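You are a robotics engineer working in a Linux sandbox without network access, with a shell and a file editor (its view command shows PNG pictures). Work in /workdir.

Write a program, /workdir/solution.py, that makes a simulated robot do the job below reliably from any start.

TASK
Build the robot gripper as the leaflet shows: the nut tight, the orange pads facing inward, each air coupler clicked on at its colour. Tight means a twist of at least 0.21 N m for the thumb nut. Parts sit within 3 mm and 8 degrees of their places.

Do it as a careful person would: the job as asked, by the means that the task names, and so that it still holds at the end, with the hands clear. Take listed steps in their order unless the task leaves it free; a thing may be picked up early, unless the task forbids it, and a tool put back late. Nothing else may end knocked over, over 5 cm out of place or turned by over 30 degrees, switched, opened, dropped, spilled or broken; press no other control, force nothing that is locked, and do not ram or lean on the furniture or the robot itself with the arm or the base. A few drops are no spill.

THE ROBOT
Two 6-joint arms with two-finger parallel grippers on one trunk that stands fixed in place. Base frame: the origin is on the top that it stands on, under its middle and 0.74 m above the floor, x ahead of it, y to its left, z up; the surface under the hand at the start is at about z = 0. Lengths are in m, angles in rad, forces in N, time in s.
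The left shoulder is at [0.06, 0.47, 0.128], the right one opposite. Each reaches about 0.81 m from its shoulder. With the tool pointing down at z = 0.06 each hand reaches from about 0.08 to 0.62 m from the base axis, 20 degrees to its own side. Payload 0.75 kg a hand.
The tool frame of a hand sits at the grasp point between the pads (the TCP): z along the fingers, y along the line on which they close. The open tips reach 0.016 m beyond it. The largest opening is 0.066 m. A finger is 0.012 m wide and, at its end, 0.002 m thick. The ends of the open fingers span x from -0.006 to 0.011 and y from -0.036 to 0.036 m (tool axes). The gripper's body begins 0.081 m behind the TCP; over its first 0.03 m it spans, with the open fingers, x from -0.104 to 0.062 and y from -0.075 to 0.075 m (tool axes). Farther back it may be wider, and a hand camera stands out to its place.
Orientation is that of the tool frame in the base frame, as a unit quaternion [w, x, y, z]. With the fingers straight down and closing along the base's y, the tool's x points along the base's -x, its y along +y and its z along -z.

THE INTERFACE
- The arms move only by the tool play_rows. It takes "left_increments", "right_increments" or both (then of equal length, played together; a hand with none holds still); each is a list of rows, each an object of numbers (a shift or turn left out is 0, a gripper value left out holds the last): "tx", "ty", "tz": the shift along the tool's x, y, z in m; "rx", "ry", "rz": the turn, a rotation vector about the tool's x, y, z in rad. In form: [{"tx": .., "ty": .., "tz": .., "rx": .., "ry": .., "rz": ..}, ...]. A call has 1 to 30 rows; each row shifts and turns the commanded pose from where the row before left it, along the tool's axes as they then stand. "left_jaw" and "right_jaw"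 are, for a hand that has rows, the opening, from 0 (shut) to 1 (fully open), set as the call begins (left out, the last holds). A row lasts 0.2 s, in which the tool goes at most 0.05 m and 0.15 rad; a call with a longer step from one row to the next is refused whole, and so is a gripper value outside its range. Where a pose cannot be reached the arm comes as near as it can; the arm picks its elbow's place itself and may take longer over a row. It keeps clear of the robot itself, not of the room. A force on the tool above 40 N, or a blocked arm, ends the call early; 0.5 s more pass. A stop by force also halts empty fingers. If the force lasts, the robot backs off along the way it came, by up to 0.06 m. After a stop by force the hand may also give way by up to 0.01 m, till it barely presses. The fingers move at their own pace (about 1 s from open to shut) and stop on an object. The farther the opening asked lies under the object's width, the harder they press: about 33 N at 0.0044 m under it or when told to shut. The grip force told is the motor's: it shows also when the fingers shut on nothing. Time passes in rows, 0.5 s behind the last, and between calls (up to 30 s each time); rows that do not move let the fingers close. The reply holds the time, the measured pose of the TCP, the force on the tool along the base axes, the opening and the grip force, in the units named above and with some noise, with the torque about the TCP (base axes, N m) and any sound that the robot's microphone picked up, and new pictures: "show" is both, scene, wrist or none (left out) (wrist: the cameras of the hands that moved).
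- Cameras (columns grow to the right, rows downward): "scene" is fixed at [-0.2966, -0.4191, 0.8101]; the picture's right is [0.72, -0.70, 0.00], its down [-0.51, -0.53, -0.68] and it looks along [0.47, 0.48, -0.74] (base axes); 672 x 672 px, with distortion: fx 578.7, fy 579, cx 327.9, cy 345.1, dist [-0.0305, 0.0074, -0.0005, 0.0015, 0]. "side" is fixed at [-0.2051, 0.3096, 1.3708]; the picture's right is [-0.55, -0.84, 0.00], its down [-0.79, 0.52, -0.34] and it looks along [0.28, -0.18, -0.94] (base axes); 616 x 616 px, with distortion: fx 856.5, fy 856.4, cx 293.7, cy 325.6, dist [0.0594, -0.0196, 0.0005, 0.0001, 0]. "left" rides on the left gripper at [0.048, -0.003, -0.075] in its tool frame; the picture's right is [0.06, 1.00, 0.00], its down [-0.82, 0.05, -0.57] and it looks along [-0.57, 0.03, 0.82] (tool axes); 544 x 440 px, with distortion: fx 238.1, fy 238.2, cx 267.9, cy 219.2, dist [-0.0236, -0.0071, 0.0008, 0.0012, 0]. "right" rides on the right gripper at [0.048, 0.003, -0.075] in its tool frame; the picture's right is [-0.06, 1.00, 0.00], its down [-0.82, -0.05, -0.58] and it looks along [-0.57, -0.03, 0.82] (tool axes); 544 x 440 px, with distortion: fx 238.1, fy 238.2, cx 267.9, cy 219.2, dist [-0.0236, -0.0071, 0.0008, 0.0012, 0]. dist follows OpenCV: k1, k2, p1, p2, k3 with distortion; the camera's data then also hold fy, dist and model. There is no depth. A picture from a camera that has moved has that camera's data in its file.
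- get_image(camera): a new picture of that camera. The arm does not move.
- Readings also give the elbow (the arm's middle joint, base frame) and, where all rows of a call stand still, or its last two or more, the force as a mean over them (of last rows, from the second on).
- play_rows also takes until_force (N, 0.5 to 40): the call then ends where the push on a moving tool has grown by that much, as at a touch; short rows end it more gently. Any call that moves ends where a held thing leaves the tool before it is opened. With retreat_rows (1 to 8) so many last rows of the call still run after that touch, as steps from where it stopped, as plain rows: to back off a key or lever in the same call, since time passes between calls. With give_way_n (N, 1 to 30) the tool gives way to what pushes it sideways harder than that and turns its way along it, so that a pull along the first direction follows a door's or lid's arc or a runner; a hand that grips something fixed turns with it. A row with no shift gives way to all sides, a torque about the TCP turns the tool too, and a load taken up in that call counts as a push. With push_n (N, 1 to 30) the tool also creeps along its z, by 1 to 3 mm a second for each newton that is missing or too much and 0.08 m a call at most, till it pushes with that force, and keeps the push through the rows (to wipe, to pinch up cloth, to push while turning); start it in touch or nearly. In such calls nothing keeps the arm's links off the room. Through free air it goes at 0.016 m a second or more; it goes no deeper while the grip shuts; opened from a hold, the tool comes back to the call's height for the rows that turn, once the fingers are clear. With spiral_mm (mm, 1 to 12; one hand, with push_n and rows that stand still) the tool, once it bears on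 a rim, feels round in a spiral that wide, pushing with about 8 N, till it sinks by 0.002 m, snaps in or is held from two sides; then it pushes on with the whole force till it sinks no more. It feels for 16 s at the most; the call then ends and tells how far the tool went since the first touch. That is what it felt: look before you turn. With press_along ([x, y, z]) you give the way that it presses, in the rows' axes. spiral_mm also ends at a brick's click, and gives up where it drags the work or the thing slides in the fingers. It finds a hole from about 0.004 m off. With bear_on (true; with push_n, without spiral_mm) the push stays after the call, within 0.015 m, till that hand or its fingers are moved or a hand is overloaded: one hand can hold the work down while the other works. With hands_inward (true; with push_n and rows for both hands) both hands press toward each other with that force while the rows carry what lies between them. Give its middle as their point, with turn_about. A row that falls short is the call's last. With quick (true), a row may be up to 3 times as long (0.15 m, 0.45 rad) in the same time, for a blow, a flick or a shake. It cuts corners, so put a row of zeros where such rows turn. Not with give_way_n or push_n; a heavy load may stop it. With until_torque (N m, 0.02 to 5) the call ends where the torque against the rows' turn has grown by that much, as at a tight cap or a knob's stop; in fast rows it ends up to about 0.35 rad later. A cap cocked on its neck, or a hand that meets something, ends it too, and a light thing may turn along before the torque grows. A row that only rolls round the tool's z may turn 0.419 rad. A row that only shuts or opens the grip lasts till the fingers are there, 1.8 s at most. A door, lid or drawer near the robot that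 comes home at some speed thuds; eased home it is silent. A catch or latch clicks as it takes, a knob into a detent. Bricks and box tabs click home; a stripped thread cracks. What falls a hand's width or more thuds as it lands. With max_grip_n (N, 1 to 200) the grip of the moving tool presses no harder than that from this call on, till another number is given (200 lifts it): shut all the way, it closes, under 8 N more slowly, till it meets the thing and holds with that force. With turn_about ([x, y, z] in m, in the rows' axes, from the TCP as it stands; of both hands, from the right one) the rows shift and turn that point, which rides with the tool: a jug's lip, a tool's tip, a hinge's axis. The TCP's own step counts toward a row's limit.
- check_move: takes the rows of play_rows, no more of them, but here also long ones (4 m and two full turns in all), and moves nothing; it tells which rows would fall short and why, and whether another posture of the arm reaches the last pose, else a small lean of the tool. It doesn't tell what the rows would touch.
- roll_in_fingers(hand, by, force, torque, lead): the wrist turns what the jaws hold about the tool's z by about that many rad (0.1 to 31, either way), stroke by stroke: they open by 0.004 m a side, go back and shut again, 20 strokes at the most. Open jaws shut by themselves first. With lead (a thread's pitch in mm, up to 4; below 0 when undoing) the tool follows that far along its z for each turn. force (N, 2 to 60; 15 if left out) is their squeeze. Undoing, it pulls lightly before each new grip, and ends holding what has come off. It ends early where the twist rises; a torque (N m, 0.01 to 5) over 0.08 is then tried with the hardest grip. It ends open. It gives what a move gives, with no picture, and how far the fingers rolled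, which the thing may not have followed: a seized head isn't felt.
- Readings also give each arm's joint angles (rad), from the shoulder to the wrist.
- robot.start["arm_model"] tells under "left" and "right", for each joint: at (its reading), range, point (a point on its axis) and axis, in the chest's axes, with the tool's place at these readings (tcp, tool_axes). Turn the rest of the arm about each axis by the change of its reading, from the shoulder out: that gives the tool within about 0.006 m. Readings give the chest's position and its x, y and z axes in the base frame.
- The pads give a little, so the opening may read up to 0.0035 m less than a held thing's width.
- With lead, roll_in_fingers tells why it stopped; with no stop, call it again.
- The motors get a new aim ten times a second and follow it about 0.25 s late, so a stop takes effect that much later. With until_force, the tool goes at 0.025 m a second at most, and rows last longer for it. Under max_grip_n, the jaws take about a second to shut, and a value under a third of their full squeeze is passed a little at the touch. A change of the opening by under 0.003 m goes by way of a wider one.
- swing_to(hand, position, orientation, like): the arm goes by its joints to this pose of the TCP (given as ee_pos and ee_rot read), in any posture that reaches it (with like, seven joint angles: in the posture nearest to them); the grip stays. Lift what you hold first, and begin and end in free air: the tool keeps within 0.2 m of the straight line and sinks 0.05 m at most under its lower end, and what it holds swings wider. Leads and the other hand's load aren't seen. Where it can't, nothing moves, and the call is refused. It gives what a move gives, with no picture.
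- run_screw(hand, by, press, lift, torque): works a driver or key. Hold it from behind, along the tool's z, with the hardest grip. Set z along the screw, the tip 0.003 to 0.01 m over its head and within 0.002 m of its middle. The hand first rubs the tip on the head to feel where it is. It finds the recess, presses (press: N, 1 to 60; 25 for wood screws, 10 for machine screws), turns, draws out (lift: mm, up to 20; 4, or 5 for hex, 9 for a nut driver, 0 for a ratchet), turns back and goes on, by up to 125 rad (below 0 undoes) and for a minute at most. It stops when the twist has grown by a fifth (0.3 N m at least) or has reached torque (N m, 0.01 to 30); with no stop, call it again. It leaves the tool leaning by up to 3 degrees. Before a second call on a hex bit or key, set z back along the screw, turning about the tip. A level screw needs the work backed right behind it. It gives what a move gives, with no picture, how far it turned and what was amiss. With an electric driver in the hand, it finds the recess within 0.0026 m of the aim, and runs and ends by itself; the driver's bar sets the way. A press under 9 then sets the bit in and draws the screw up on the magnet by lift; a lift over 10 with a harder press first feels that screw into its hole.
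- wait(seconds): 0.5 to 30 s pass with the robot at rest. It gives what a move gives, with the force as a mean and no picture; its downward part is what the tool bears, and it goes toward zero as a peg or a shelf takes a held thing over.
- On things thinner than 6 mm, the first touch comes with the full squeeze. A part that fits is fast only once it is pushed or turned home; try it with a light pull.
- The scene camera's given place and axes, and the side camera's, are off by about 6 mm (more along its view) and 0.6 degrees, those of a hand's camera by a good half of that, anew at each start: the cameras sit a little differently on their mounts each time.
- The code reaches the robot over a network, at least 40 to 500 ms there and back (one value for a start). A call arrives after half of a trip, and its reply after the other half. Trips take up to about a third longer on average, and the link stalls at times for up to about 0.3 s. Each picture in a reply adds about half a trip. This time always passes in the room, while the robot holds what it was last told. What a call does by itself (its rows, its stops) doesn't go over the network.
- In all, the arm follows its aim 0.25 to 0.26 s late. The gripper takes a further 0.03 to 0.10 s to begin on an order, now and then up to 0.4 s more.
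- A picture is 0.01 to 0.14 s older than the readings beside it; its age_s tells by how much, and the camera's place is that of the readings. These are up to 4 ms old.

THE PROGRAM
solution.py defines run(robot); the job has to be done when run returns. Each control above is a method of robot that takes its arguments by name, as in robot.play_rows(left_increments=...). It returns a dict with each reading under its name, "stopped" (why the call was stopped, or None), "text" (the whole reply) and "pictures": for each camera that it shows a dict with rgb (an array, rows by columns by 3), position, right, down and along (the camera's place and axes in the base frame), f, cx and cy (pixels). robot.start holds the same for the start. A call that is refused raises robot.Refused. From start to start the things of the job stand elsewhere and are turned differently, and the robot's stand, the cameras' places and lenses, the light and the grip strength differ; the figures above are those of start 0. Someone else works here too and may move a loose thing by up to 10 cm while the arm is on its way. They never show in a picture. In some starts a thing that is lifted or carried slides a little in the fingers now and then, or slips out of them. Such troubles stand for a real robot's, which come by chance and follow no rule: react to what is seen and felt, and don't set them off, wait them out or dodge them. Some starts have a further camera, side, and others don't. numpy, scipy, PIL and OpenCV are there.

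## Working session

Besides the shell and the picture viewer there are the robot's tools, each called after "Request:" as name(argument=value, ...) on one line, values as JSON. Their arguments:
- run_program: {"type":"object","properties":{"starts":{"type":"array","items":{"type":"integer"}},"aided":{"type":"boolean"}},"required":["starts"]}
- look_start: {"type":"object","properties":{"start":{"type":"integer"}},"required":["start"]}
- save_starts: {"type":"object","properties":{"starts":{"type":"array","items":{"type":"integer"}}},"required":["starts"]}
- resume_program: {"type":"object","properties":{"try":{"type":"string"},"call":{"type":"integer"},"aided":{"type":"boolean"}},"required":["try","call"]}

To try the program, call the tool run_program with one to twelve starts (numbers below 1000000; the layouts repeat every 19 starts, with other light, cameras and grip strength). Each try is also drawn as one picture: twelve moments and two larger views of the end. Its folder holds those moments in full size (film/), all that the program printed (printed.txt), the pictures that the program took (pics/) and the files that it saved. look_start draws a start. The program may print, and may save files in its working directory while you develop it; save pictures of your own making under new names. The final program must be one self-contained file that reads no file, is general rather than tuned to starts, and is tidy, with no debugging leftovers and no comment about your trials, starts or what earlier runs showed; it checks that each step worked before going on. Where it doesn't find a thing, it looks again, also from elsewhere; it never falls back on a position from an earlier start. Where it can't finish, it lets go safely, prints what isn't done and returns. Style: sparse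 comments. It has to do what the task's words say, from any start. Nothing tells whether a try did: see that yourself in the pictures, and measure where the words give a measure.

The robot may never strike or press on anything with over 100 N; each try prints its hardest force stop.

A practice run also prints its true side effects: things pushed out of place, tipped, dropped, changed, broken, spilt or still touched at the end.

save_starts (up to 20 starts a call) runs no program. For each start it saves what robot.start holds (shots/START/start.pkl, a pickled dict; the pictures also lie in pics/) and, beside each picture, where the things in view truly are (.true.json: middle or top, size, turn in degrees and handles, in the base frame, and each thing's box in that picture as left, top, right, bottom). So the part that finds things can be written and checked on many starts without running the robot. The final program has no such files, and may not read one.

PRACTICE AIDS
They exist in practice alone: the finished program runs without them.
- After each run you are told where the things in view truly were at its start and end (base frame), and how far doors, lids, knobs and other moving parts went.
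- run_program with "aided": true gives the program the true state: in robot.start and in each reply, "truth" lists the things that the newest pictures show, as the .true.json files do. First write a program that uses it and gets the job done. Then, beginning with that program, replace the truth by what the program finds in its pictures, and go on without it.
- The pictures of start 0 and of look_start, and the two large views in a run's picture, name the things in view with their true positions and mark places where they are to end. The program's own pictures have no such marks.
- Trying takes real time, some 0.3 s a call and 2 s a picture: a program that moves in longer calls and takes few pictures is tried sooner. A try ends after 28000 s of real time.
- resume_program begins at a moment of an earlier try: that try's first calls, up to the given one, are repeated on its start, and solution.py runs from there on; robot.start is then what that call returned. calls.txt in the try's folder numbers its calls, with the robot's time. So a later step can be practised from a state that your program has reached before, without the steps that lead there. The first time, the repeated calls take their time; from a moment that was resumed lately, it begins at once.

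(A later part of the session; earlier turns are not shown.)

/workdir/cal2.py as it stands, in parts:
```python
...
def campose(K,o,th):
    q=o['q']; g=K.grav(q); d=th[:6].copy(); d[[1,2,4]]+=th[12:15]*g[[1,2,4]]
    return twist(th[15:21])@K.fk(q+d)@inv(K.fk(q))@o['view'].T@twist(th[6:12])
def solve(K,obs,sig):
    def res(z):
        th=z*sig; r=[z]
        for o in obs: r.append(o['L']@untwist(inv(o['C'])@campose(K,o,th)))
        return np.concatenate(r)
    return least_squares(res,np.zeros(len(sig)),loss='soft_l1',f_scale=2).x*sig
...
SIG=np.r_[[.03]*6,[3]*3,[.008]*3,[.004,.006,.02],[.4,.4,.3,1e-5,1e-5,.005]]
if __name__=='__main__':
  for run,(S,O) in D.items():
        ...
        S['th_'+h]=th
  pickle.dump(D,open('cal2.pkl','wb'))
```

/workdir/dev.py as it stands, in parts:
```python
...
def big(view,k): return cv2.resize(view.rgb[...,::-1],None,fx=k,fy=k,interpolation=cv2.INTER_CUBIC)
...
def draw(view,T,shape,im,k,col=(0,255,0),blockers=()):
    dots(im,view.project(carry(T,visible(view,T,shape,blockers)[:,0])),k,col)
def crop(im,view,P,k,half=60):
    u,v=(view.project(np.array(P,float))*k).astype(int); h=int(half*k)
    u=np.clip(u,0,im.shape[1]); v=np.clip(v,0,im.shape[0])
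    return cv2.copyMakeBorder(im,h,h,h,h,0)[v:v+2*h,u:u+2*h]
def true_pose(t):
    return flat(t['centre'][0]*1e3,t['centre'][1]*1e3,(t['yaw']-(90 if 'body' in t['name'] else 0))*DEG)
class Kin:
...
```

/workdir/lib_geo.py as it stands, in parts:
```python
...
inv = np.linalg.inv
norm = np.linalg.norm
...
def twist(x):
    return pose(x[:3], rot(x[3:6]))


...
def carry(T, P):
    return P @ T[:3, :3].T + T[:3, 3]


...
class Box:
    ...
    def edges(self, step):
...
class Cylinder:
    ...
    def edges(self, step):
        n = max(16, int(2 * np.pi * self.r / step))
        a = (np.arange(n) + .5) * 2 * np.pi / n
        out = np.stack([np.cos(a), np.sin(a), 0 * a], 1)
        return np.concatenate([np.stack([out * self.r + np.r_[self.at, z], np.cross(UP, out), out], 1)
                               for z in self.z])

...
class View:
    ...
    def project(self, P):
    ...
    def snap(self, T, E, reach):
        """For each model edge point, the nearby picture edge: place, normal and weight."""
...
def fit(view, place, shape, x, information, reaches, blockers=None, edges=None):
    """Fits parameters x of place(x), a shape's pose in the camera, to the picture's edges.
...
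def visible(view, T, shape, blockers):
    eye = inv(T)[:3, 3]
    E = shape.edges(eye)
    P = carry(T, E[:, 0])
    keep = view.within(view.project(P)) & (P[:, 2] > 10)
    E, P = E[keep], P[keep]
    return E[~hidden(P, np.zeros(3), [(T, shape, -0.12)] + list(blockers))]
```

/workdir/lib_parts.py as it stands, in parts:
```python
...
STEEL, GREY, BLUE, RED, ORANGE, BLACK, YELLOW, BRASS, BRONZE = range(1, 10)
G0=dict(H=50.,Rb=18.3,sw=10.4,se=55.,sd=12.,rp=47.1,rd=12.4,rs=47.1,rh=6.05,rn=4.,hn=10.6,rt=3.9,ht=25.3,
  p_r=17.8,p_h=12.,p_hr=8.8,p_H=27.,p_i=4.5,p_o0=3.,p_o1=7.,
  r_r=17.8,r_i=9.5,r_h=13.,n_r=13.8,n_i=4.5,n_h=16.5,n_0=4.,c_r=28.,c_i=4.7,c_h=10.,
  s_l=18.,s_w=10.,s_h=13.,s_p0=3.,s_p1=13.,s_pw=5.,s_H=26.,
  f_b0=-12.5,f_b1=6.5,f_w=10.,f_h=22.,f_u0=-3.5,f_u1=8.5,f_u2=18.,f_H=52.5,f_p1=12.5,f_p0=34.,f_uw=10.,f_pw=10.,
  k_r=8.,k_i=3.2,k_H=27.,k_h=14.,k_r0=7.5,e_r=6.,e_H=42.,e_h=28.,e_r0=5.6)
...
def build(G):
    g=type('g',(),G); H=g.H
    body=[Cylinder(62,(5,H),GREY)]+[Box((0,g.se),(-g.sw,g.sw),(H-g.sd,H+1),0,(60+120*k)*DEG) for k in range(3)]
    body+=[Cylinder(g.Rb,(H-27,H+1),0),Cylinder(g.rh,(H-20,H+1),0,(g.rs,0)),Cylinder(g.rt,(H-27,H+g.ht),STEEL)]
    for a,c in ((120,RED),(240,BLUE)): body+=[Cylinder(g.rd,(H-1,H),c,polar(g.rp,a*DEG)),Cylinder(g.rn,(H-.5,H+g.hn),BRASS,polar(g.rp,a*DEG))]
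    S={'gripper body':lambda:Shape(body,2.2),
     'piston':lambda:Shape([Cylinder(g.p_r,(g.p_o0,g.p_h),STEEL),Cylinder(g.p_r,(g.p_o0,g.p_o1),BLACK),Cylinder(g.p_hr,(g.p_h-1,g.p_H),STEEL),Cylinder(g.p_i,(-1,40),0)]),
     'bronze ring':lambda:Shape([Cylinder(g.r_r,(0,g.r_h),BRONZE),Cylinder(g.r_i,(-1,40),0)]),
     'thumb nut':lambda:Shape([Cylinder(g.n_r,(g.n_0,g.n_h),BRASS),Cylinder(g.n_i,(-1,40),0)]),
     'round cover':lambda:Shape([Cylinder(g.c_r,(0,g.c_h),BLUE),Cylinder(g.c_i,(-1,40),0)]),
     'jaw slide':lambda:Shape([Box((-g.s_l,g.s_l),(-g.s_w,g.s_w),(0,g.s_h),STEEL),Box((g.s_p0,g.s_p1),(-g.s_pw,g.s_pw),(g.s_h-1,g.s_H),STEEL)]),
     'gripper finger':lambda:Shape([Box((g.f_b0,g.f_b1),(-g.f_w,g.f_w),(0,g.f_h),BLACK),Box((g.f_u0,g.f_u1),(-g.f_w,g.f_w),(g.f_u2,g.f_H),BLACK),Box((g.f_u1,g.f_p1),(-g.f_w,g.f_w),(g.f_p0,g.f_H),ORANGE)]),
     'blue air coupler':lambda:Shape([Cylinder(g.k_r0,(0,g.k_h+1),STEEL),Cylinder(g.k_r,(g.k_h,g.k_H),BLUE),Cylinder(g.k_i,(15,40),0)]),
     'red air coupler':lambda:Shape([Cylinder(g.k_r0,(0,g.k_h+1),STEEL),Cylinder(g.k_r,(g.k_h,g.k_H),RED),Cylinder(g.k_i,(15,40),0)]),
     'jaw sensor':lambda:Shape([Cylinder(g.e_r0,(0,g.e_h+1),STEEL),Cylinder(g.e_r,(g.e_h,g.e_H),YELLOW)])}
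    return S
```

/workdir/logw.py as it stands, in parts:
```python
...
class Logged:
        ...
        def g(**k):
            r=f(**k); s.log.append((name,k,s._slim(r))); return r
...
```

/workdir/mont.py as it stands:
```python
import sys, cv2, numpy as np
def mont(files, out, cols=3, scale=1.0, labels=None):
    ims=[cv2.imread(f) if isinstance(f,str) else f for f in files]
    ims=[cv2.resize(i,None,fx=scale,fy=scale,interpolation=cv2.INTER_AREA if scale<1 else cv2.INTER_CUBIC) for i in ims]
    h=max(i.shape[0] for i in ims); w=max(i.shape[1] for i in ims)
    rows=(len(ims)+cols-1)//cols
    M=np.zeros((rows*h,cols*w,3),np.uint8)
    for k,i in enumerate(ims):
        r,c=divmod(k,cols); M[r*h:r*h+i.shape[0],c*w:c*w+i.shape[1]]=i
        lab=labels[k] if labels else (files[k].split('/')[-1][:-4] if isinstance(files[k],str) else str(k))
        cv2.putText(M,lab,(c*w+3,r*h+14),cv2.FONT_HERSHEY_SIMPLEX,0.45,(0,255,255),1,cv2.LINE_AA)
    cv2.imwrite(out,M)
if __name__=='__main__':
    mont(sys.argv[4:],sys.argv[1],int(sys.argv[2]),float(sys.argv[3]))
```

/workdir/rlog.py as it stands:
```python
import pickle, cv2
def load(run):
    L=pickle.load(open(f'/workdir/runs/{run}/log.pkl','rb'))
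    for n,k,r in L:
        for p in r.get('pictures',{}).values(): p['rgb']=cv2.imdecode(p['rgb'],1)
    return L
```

View /workdir/v/a.png

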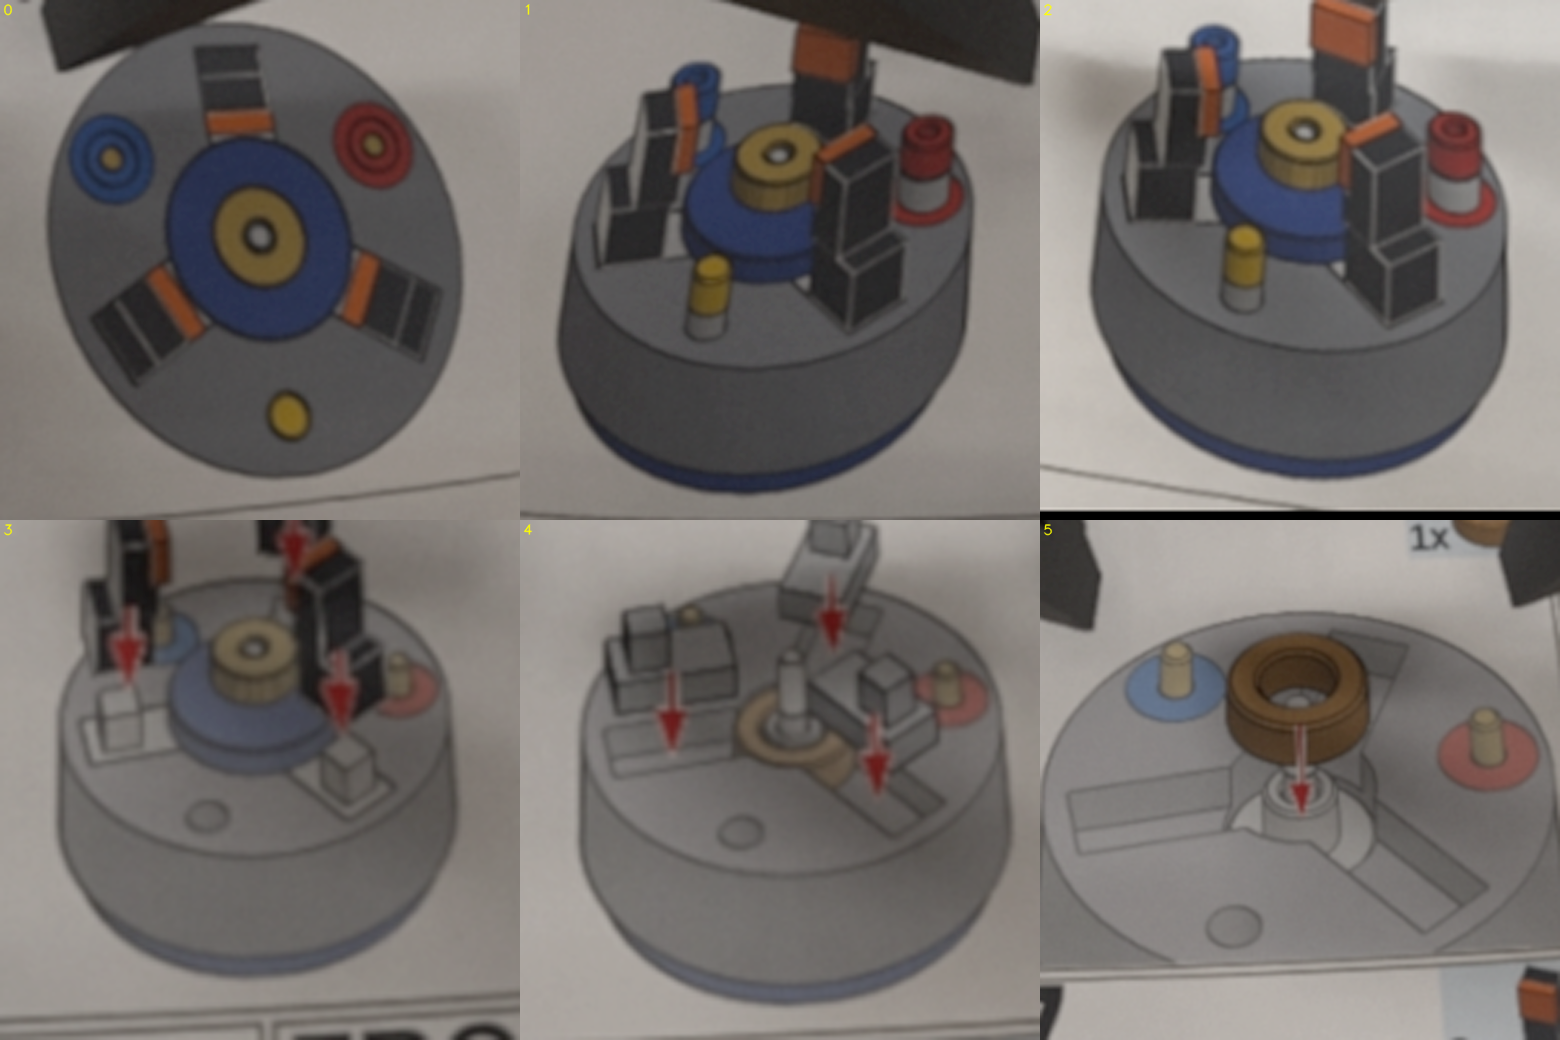

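```bash
cd /workdir && cat > pg1.py <<'E'
from dev import *
from lib_parts import *
from cal2 import campose
import pickle,sys
D=pickle.load(open('cal2.pkl','rb'))
SH={k:f() for k,f in build(G0).items()}
obs=[]
for run,(S,O) in D.items():
    for o in O:
        if o['tag'] in('body','jaw','high'): continue
        K=Kin(S,o['hand']); C=campose(K,o,S['th_'+o['hand']]); v=o['view']
        name=o['tag'].replace(' side','')
        cands=[t for t in S['truth'] if t['name']==name]
        tgt=o['T'][:2,3]
        t=min(cands,key=lambda t:norm(np.array(t['centre'][:2])-tgt))
        obs.append(dict(run=run,name=name,tag=o['tag'],view=v,C=C,P=true_pose(t),hand=o['hand'],o=o))
pickle.dump(obs,open('pg1.pkl','wb'))
ims=[];lab=[]
for b in obs:
    if b['name'] not in sys.argv[1:]: continue
    v=b['view']; T=inv(b['C'])@b['P']; im=big(v,3); im=(255*(im/255.)**0.7).astype(np.uint8); draw(v,T,SH[b['name']],im,3)
    ims.append(crop(im,v,carry(T,np.array([0,0,SH[b['name']].height/2])),3,50)); lab.append(b['run'][4:]+b['hand'][0]+' '+b['tag'])
mont(ims,'v/a.png',6,1,lab)
E
python3 pg1.py 'jaw slide' 'piston'
```

```text
(no output)
```

View /workdir/v/a.png

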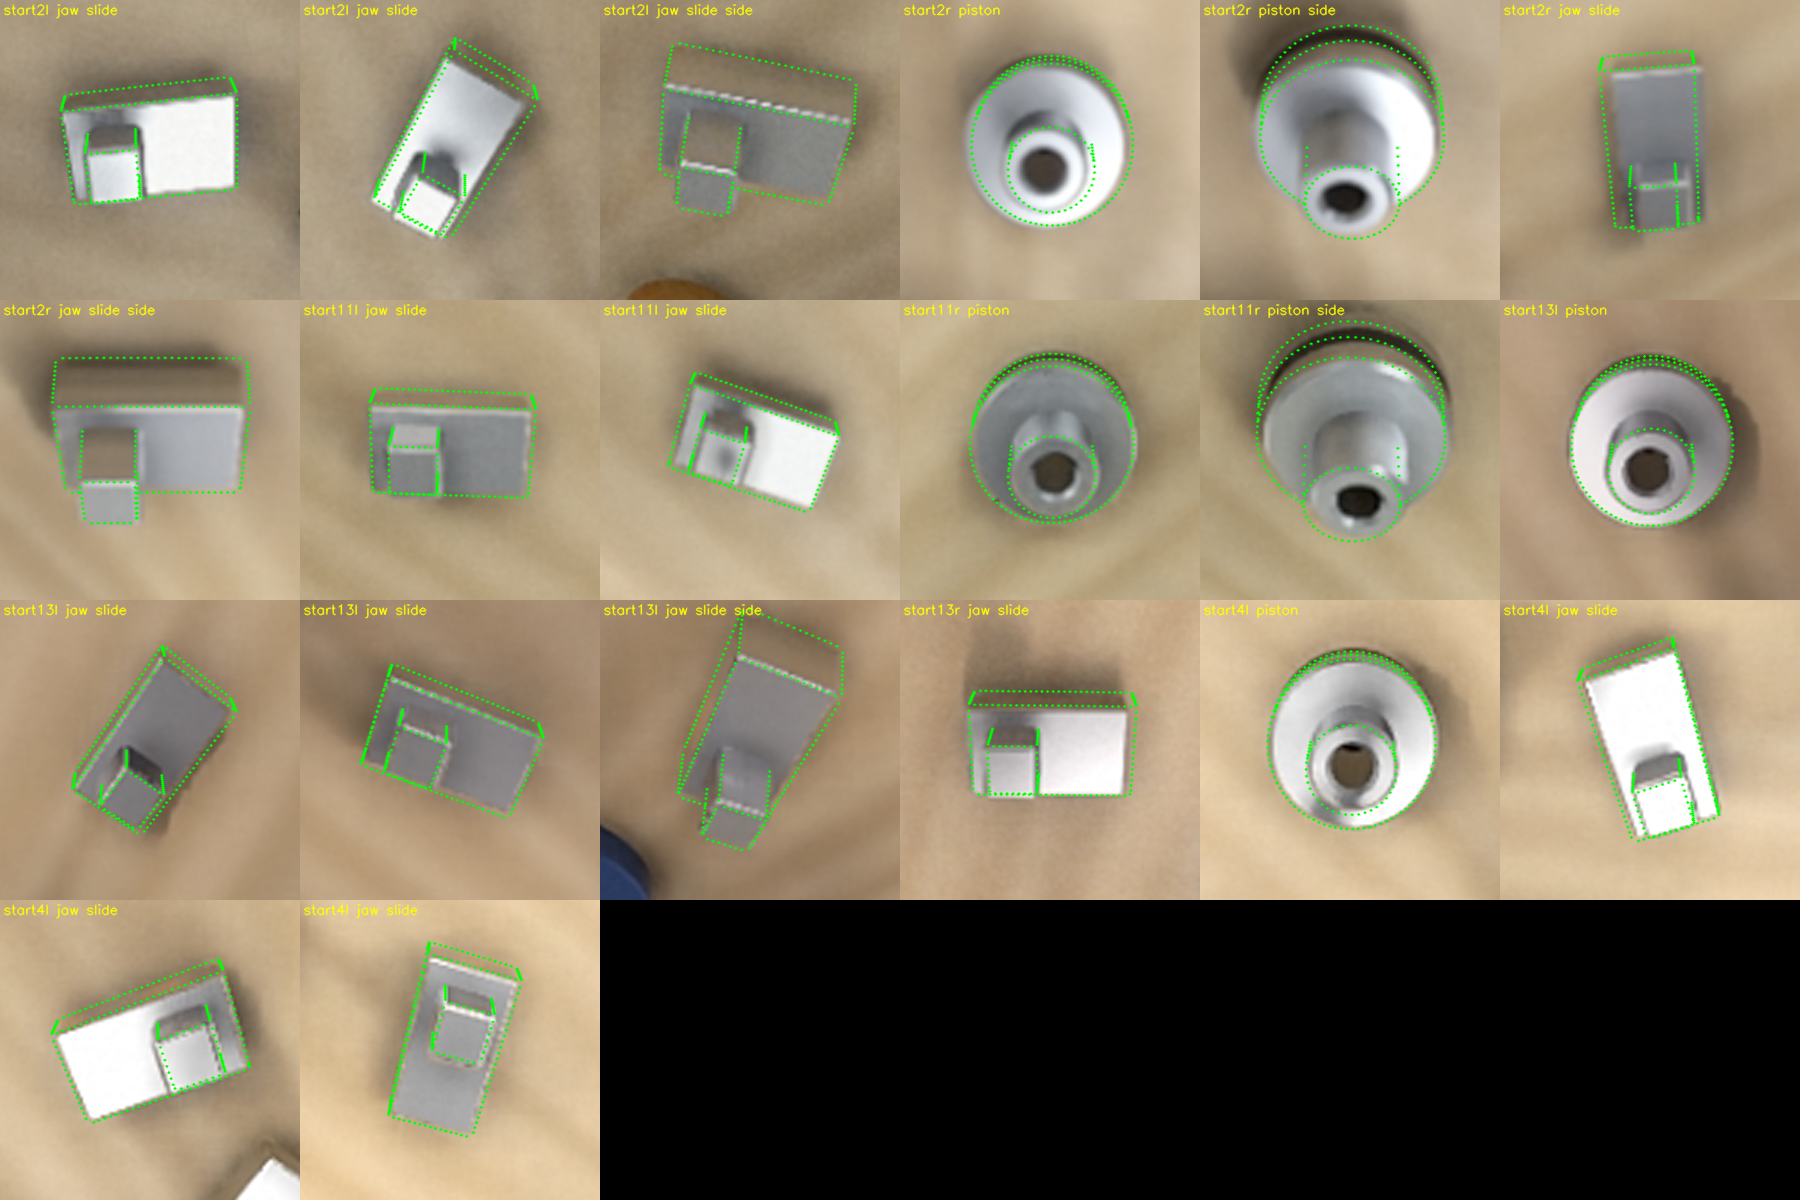

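```bash
cd /workdir && python3 pg1.py 'gripper finger' 'jaw sensor' 'thumb nut'
```

```text
(no output)
```

View /workdir/v/a.png

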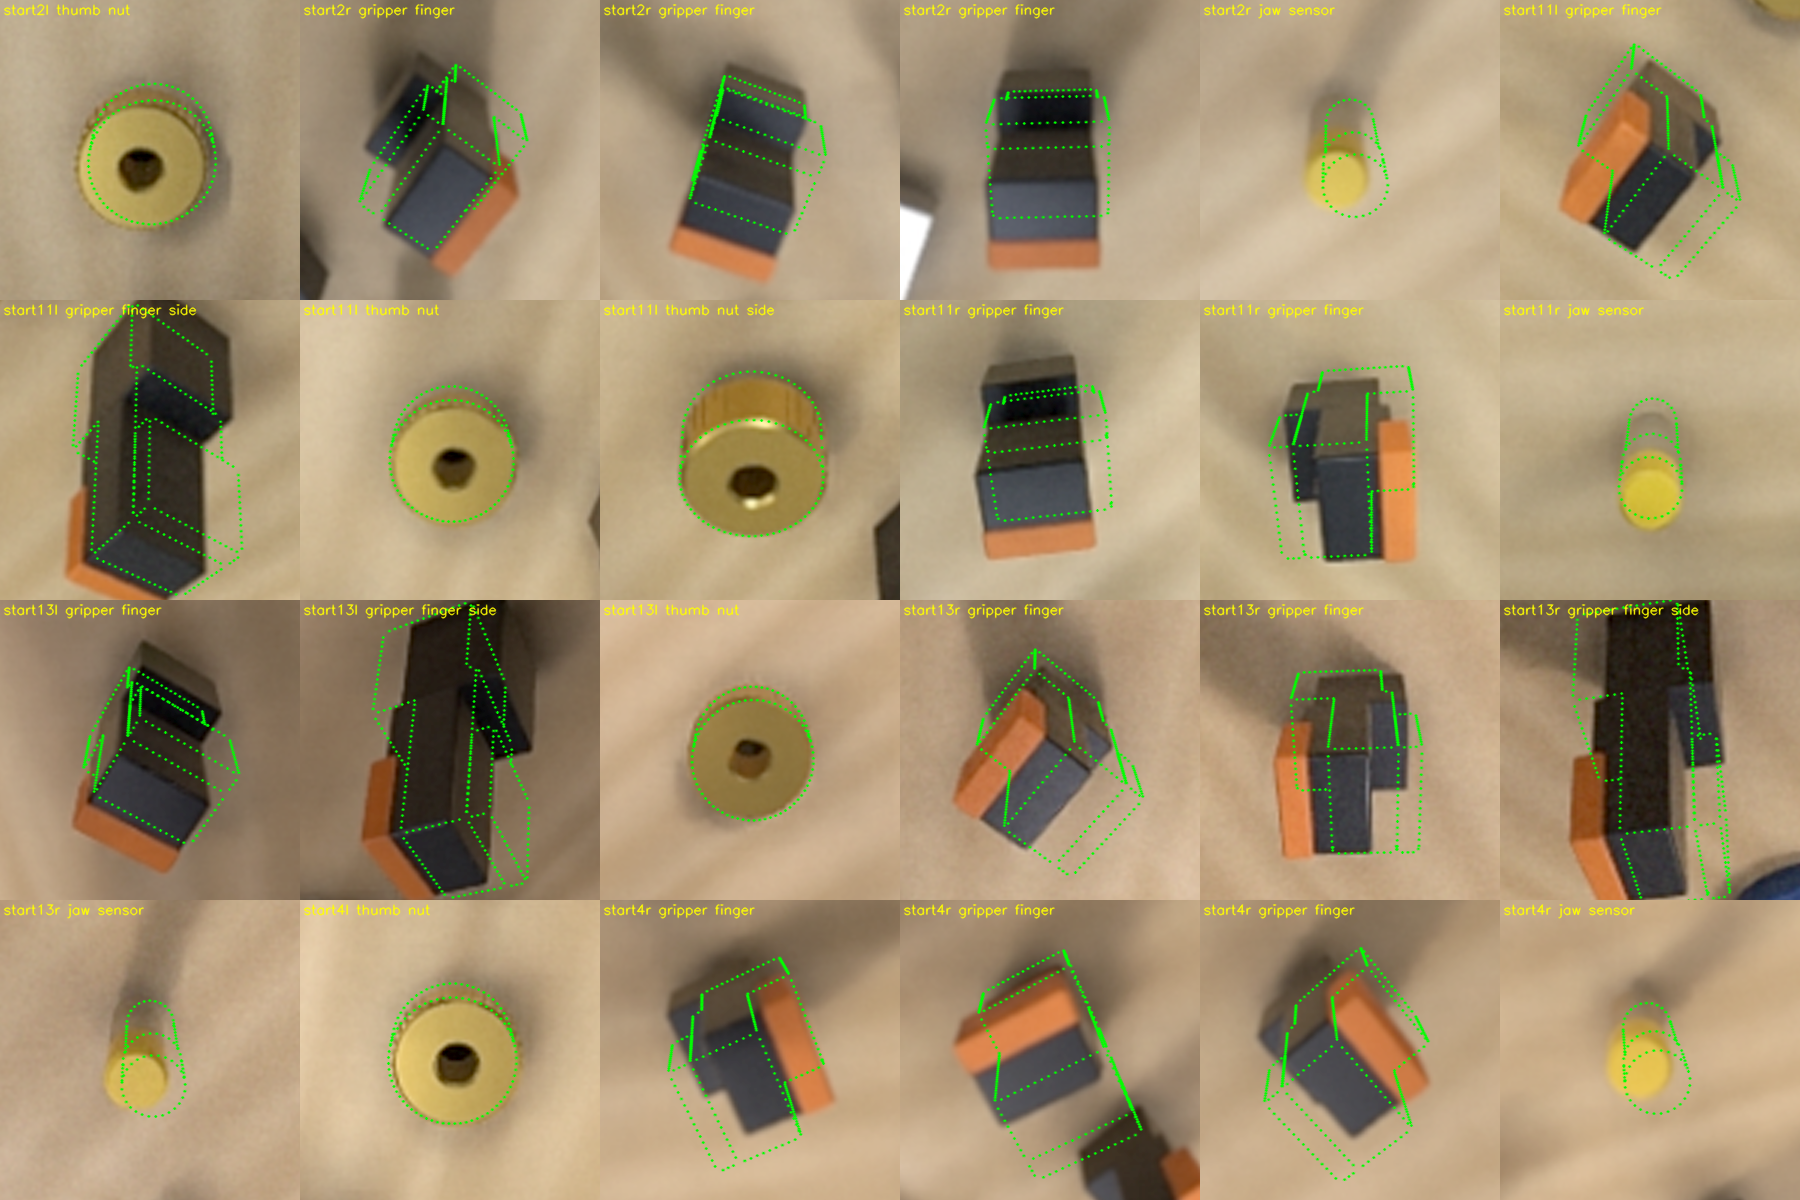

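```bash
cd /workdir && python3 - <<'E'
s=open('lib_parts.py').read()
s=s.replace("f_b0=-12.5,f_b1=6.5,f_w=10.,f_h=22.,f_u0=-3.5,f_u1=8.5,f_u2=18.,f_H=52.5,f_p1=12.5,f_p0=34.,f_uw=10.,f_pw=10.","f_b0=-6.,f_b1=12.5,f_w=10.,f_h=22.,f_u0=-7.5,f_u1=3.5,f_u2=21.,f_H=52.5,f_p1=-12.5,f_p0=34.,f_uw=9.,f_pw=9.")
s=s.replace("Box((g.f_u0,g.f_u1),(-g.f_w,g.f_w),(g.f_u2,g.f_H),BLACK),Box((g.f_u1,g.f_p1),(-g.f_w,g.f_w),(g.f_p0,g.f_H),ORANGE)","Box((g.f_u0,g.f_u1),(-g.f_uw,g.f_uw),(g.f_h-.01,g.f_H),BLACK),Box((g.f_p1,g.f_u0),(-g.f_uw,g.f_uw),(g.f_p0,g.f_H),ORANGE)")
open('lib_parts.py','w').write(s)
E
cat > pg2.py <<'E'
from dev import *
from lib_parts import *
from scipy.spatial import cKDTree
import pickle,sys,os,json
obs=pickle.load(open('pg1.pkl','rb'))
G=dict(G0)
if os.path.exists('G.json'): G.update(json.load(open('G.json')))
def geofit(name,keys,obs,iters=6):
    O=[b for b in obs if b['name']==name]
    for b in O: b['x']=np.zeros(6); b['T0']=inv(b['C'])@b['P']
    info=np.diag(1/np.array([4,4,1.0,.004,.004,.05])**2)
    g0=np.array([G[k] for k in keys])
    for it in range(iters):
        S=build(G)[name](); P=[]
        for k in keys: P.append(build(dict(G,**{k:G[k]+.004}))[name]())
        A=np.eye(len(keys))/3**2; rhs=A@(np.array([G[k] for k in keys])-g0); sh=[]
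        for b in O:
            v=b['view']; place=lambda x:b['T0']@twist(x)
            x,I,s=fit(v,place,S,b['x'],info,(10,6,4,3,2) if it<2 else (3,2)); b['x']=x; sh.append(s)
            T=place(x); E=visible(v,T,S,[]); tg,n,w=v.snap(T,E,5 if it<2 else 2.5)
            miss=lambda x,Q:((v.project(carry(place(x),Q))-tg)*n).sum(1)
            r=miss(x,E[:,0]); sc=1.5 if it<2 else .5; w=w/(1+(r/sc)**2)/(2*sc)**2
            Jx=np.stack([(miss(x+1e-5*e,E[:,0])-r)/1e-5 for e in np.eye(6)],1); Jg=[]
            for p in P:
                F=p.edges(inv(T)[:3,3]); d,i=cKDTree(F[:,:2].reshape(-1,6)).query(E[:,:2].reshape(-1,6))
                Jg.append(np.where(d<.02,(miss(x,F[i,0])-r)/.004,0))
            Jg=np.array(Jg).T; Hx=inv((Jx.T*w)@Jx+info); Bm=(Jg.T*w)@Jx
            A+=(Jg.T*w)@Jg-Bm@Hx@Bm.T; rhs+=(Jg.T*w)@r-Bm@Hx@((Jx.T*w)@r+info@x)
        d=-np.linalg.solve(A,rhs)
        for k,e in zip(keys,d): G[k]=round(G[k]+float(e),2)
    print(name,{k:(G[k],round(float(s),2)) for k,s in zip(keys,np.sqrt(np.diag(inv(A))))},'share',np.round(sh,2))
    print('  mean x',np.mean([b['x'][:3] for b in O],0),'rms',np.std([b['x'][:3] for b in O],0))
    S=build(G)[name](); out=[]
    for b in O:
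        v=b['view']; T=b['T0']@twist(b['x']); im=big(v,3); im=(255*(im/255.)**0.7).astype(np.uint8); draw(v,T,S,im,3)
        out.append(crop(im,v,carry(T,np.array([0,0,S.height/2])),3,55))
    return out
KEYS={'gripper finger':'f_b0 f_b1 f_w f_h f_u0 f_u1 f_p0 f_uw','jaw slide':'s_l s_w s_h s_p0 s_p1 s_pw','piston':'p_r p_h p_hr p_i p_o0 p_o1','bronze ring':'r_r r_i','thumb nut':'n_r n_i n_0 n_h','round cover':'c_r c_i','red air coupler':'k_r k_i k_h k_r0','blue air coupler':'k_r k_i k_h k_r0','jaw sensor':'e_r e_h'}
if __name__=='__main__':
    ims=[]
    for name in sys.argv[2:]: ims+=geofit(name,KEYS[name].split(),obs)[:int(sys.argv[1])]
    json.dump(G,open('G.json','w')); mont(ims,'v/a.png',5,1)
E
python3 pg2.py 15 'gripper finger'
```

```text
gripper finger {'f_b0': (-7.45, 0.09), 'f_b1': (12.03, 0.08), 'f_w': (9.63, 0.05), 'f_h': (22.29, 0.16), 'f_u0': (-6.92, 0.05), 'f_u1': (3.97, 0.06), 'f_p0': (34.38, 0.3), 'f_uw': (9.65, 0.03)} share [0.68 0.84 0.83 0.75 0.76 0.89 0.88 0.81 0.66 0.69 0.81 0.8  0.61 0.5  0.63]
  mean x [ 0.55 -0.2  -0.29] rms [1.46 1.95 0.33]
```

View /workdir/v/a.png

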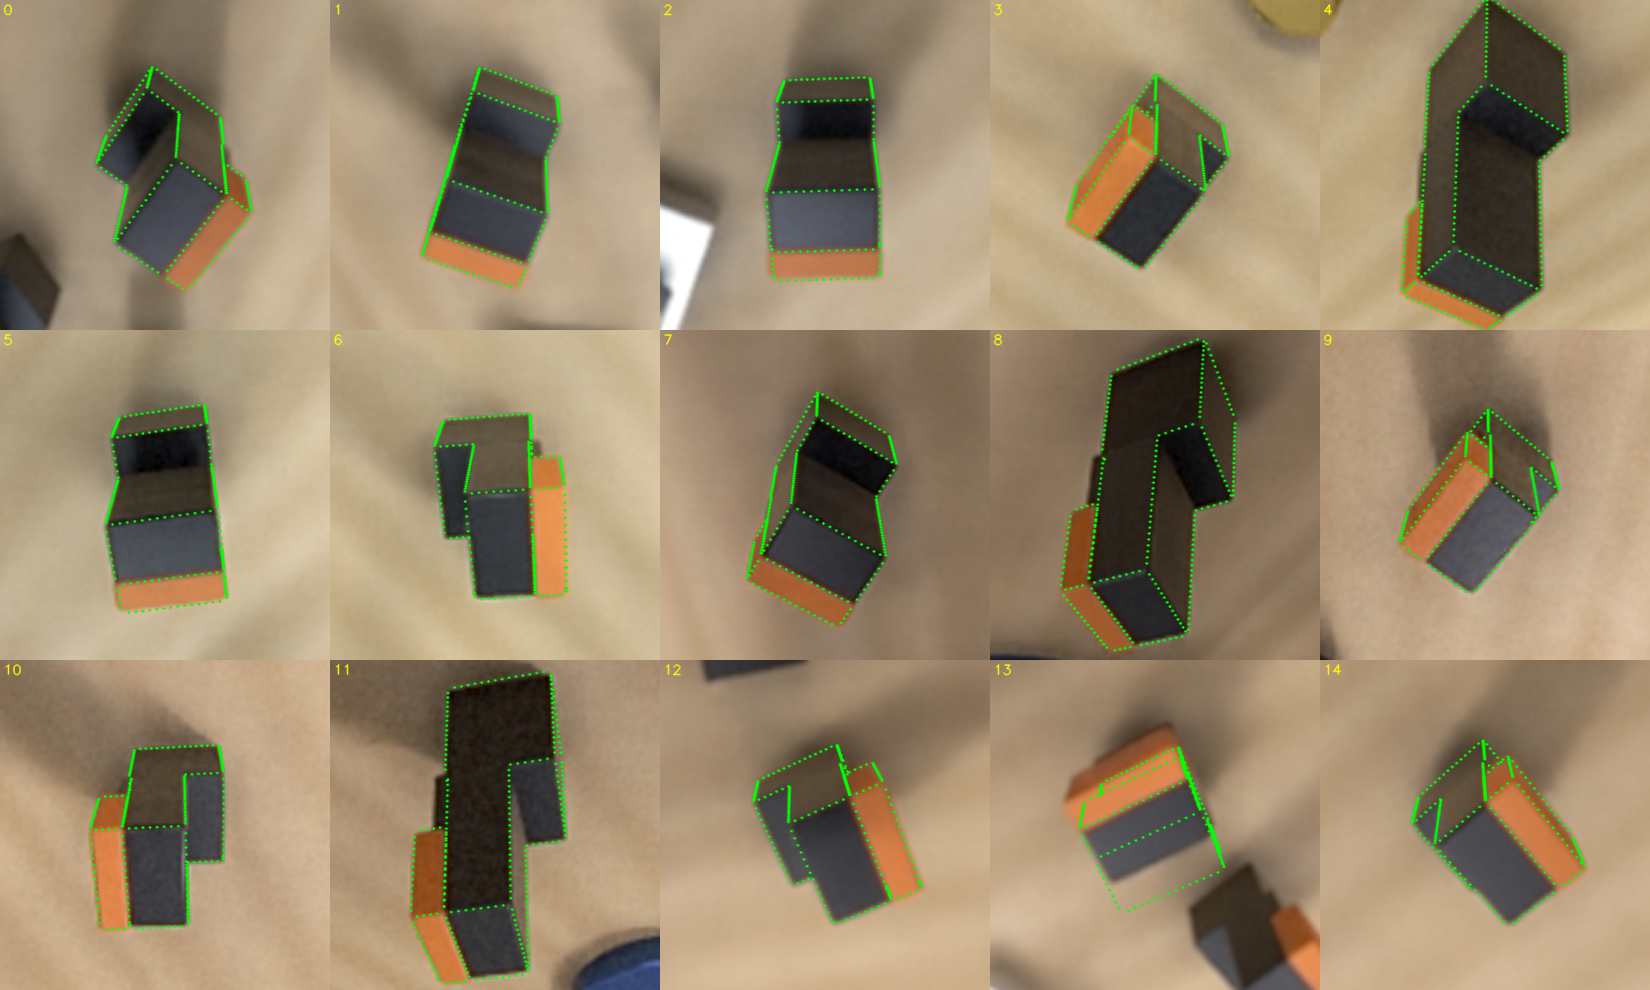

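```bash
cd /workdir && python3 - <<'E'
import json
G=json.load(open('G.json')); G['f_b0']=-9.5; json.dump(G,open('G.json','w'))
E
python3 pg2.py 0 'gripper finger' 2>&1 | head -3; python3 pg2.py 3 'gripper finger' 'jaw slide' piston 'bronze ring' 'thumb nut' 'round cover' 'red air coupler' 'blue air coupler' 'jaw sensor'; python3 -c "
import json
for t in json.load(open('shots/0/pics/000_scene.true.json')): print(t)" | cut -c1-250
```

```text
gripper finger {'f_b0': (-7.44, 0.09), 'f_b1': (12.05, 0.08), 'f_w': (9.65, 0.05), 'f_h': (22.22, 0.16), 'f_u0': (-6.91, 0.05), 'f_u1': (3.96, 0.06), 'f_p0': (34.44, 0.26), 'f_uw': (9.66, 0.03)} share [0.68 0.84 0.83 0.75 0.76 0.89 0.88 0.81 0.66 0.69 0.81 0.81 0.61 0.71 0.63]
  mean x [ 0.18 -0.17 -0.33] rms [1.5  1.89 0.33]
Traceback (most recent call last):
gripper finger {'f_b0': (-7.46, 0.09), 'f_b1': (12.04, 0.08), 'f_w': (9.62, 0.05), 'f_h': (22.24, 0.16), 'f_u0': (-6.91, 0.05), 'f_u1': (3.98, 0.06), 'f_p0': (34.45, 0.27), 'f_uw': (9.65, 0.03)} share [0.68 0.84 0.83 0.75 0.76 0.89 0.88 0.81 0.66 0.68 0.81 0.81 0.61 0.5  0.63]
  mean x [ 0.55 -0.22 -0.3 ] rms [1.47 1.95 0.33]
jaw slide {'s_l': (17.49, 0.05), 's_w': (9.44, 0.04), 's_h': (12.14, 0.15), 's_p0': (1.97, 0.08), 's_p1': (12.6, 0.08), 's_pw': (5.16, 0.05)} share [0.7  0.69 0.57 0.59 0.64 0.63 0.75 0.68 0.56 0.52 0.69 0.82 0.72 0.67]
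  mean x [ 0.32 -0.15 -0.01] rms [0.79 0.97 0.65]
piston {'p_r': (17.5, 0.07), 'p_h': (11.91, 0.22), 'p_hr': (8.4, 0.06), 'p_i': (4.5, 3.0), 'p_o0': (4.09, 0.28), 'p_o1': (7.81, 0.26)} share [0.77 0.67 0.67 0.68 0.79 0.83]
  mean x [ 0.07 -0.04  0.07] rms [0.8  1.03 0.68]
bronze ring {'r_r': (16.98, 0.07), 'r_i': (9.5, 3.0)} share [0.77 0.8  0.61 0.64]
  mean x [ 1.33 -0.69 -0.07] rms [0.47 1.42 1.98]
thumb nut {'n_r': (13.71, 0.17), 'n_i': (4.5, 3.0), 'n_0': (6.54, 1.82), 'n_h': (16.86, 1.67)} share [0.7  0.65 0.78 0.74 0.67]
  mean x [-0.   -0.71  0.09] rms [0.68 1.8  1.35]
round cover {'c_r': (27.8, 0.09), 'c_i': (4.7, 3.0)} share [0.87 0.86 0.83 0.76 0.88]
  mean x [-0.35  0.58 -0.17] rms [1.59 0.55 1.05]
red air coupler {'k_r': (8.06, 0.06), 'k_i': (3.2, 3.0), 'k_h': (15.81, 0.69), 'k_r0': (7.39, 0.15)} share [0.65 0.71 0.67 0.65]
  mean x [-0.35 -0.05  0.1 ] rms [2.41 2.77 0.28]
blue air coupler {'k_r': (8.01, 0.06), 'k_i': (3.2, 3.0), 'k_h': (15.77, 0.32), 'k_r0': (7.51, 0.12)} share [0.74 0.71 0.75 0.72 0.41]
  mean x [0.35 0.62 0.09] rms [1.94 1.64 0.17]
jaw sensor {'e_r': (5.94, 0.06), 'e_h': (30.28, 0.68)} share [0.67 0.67 0.67 0.56]
  mean x [ 1.9  -1.21  0.14] rms [2.01 2.12 0.35]
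time_s
things
```

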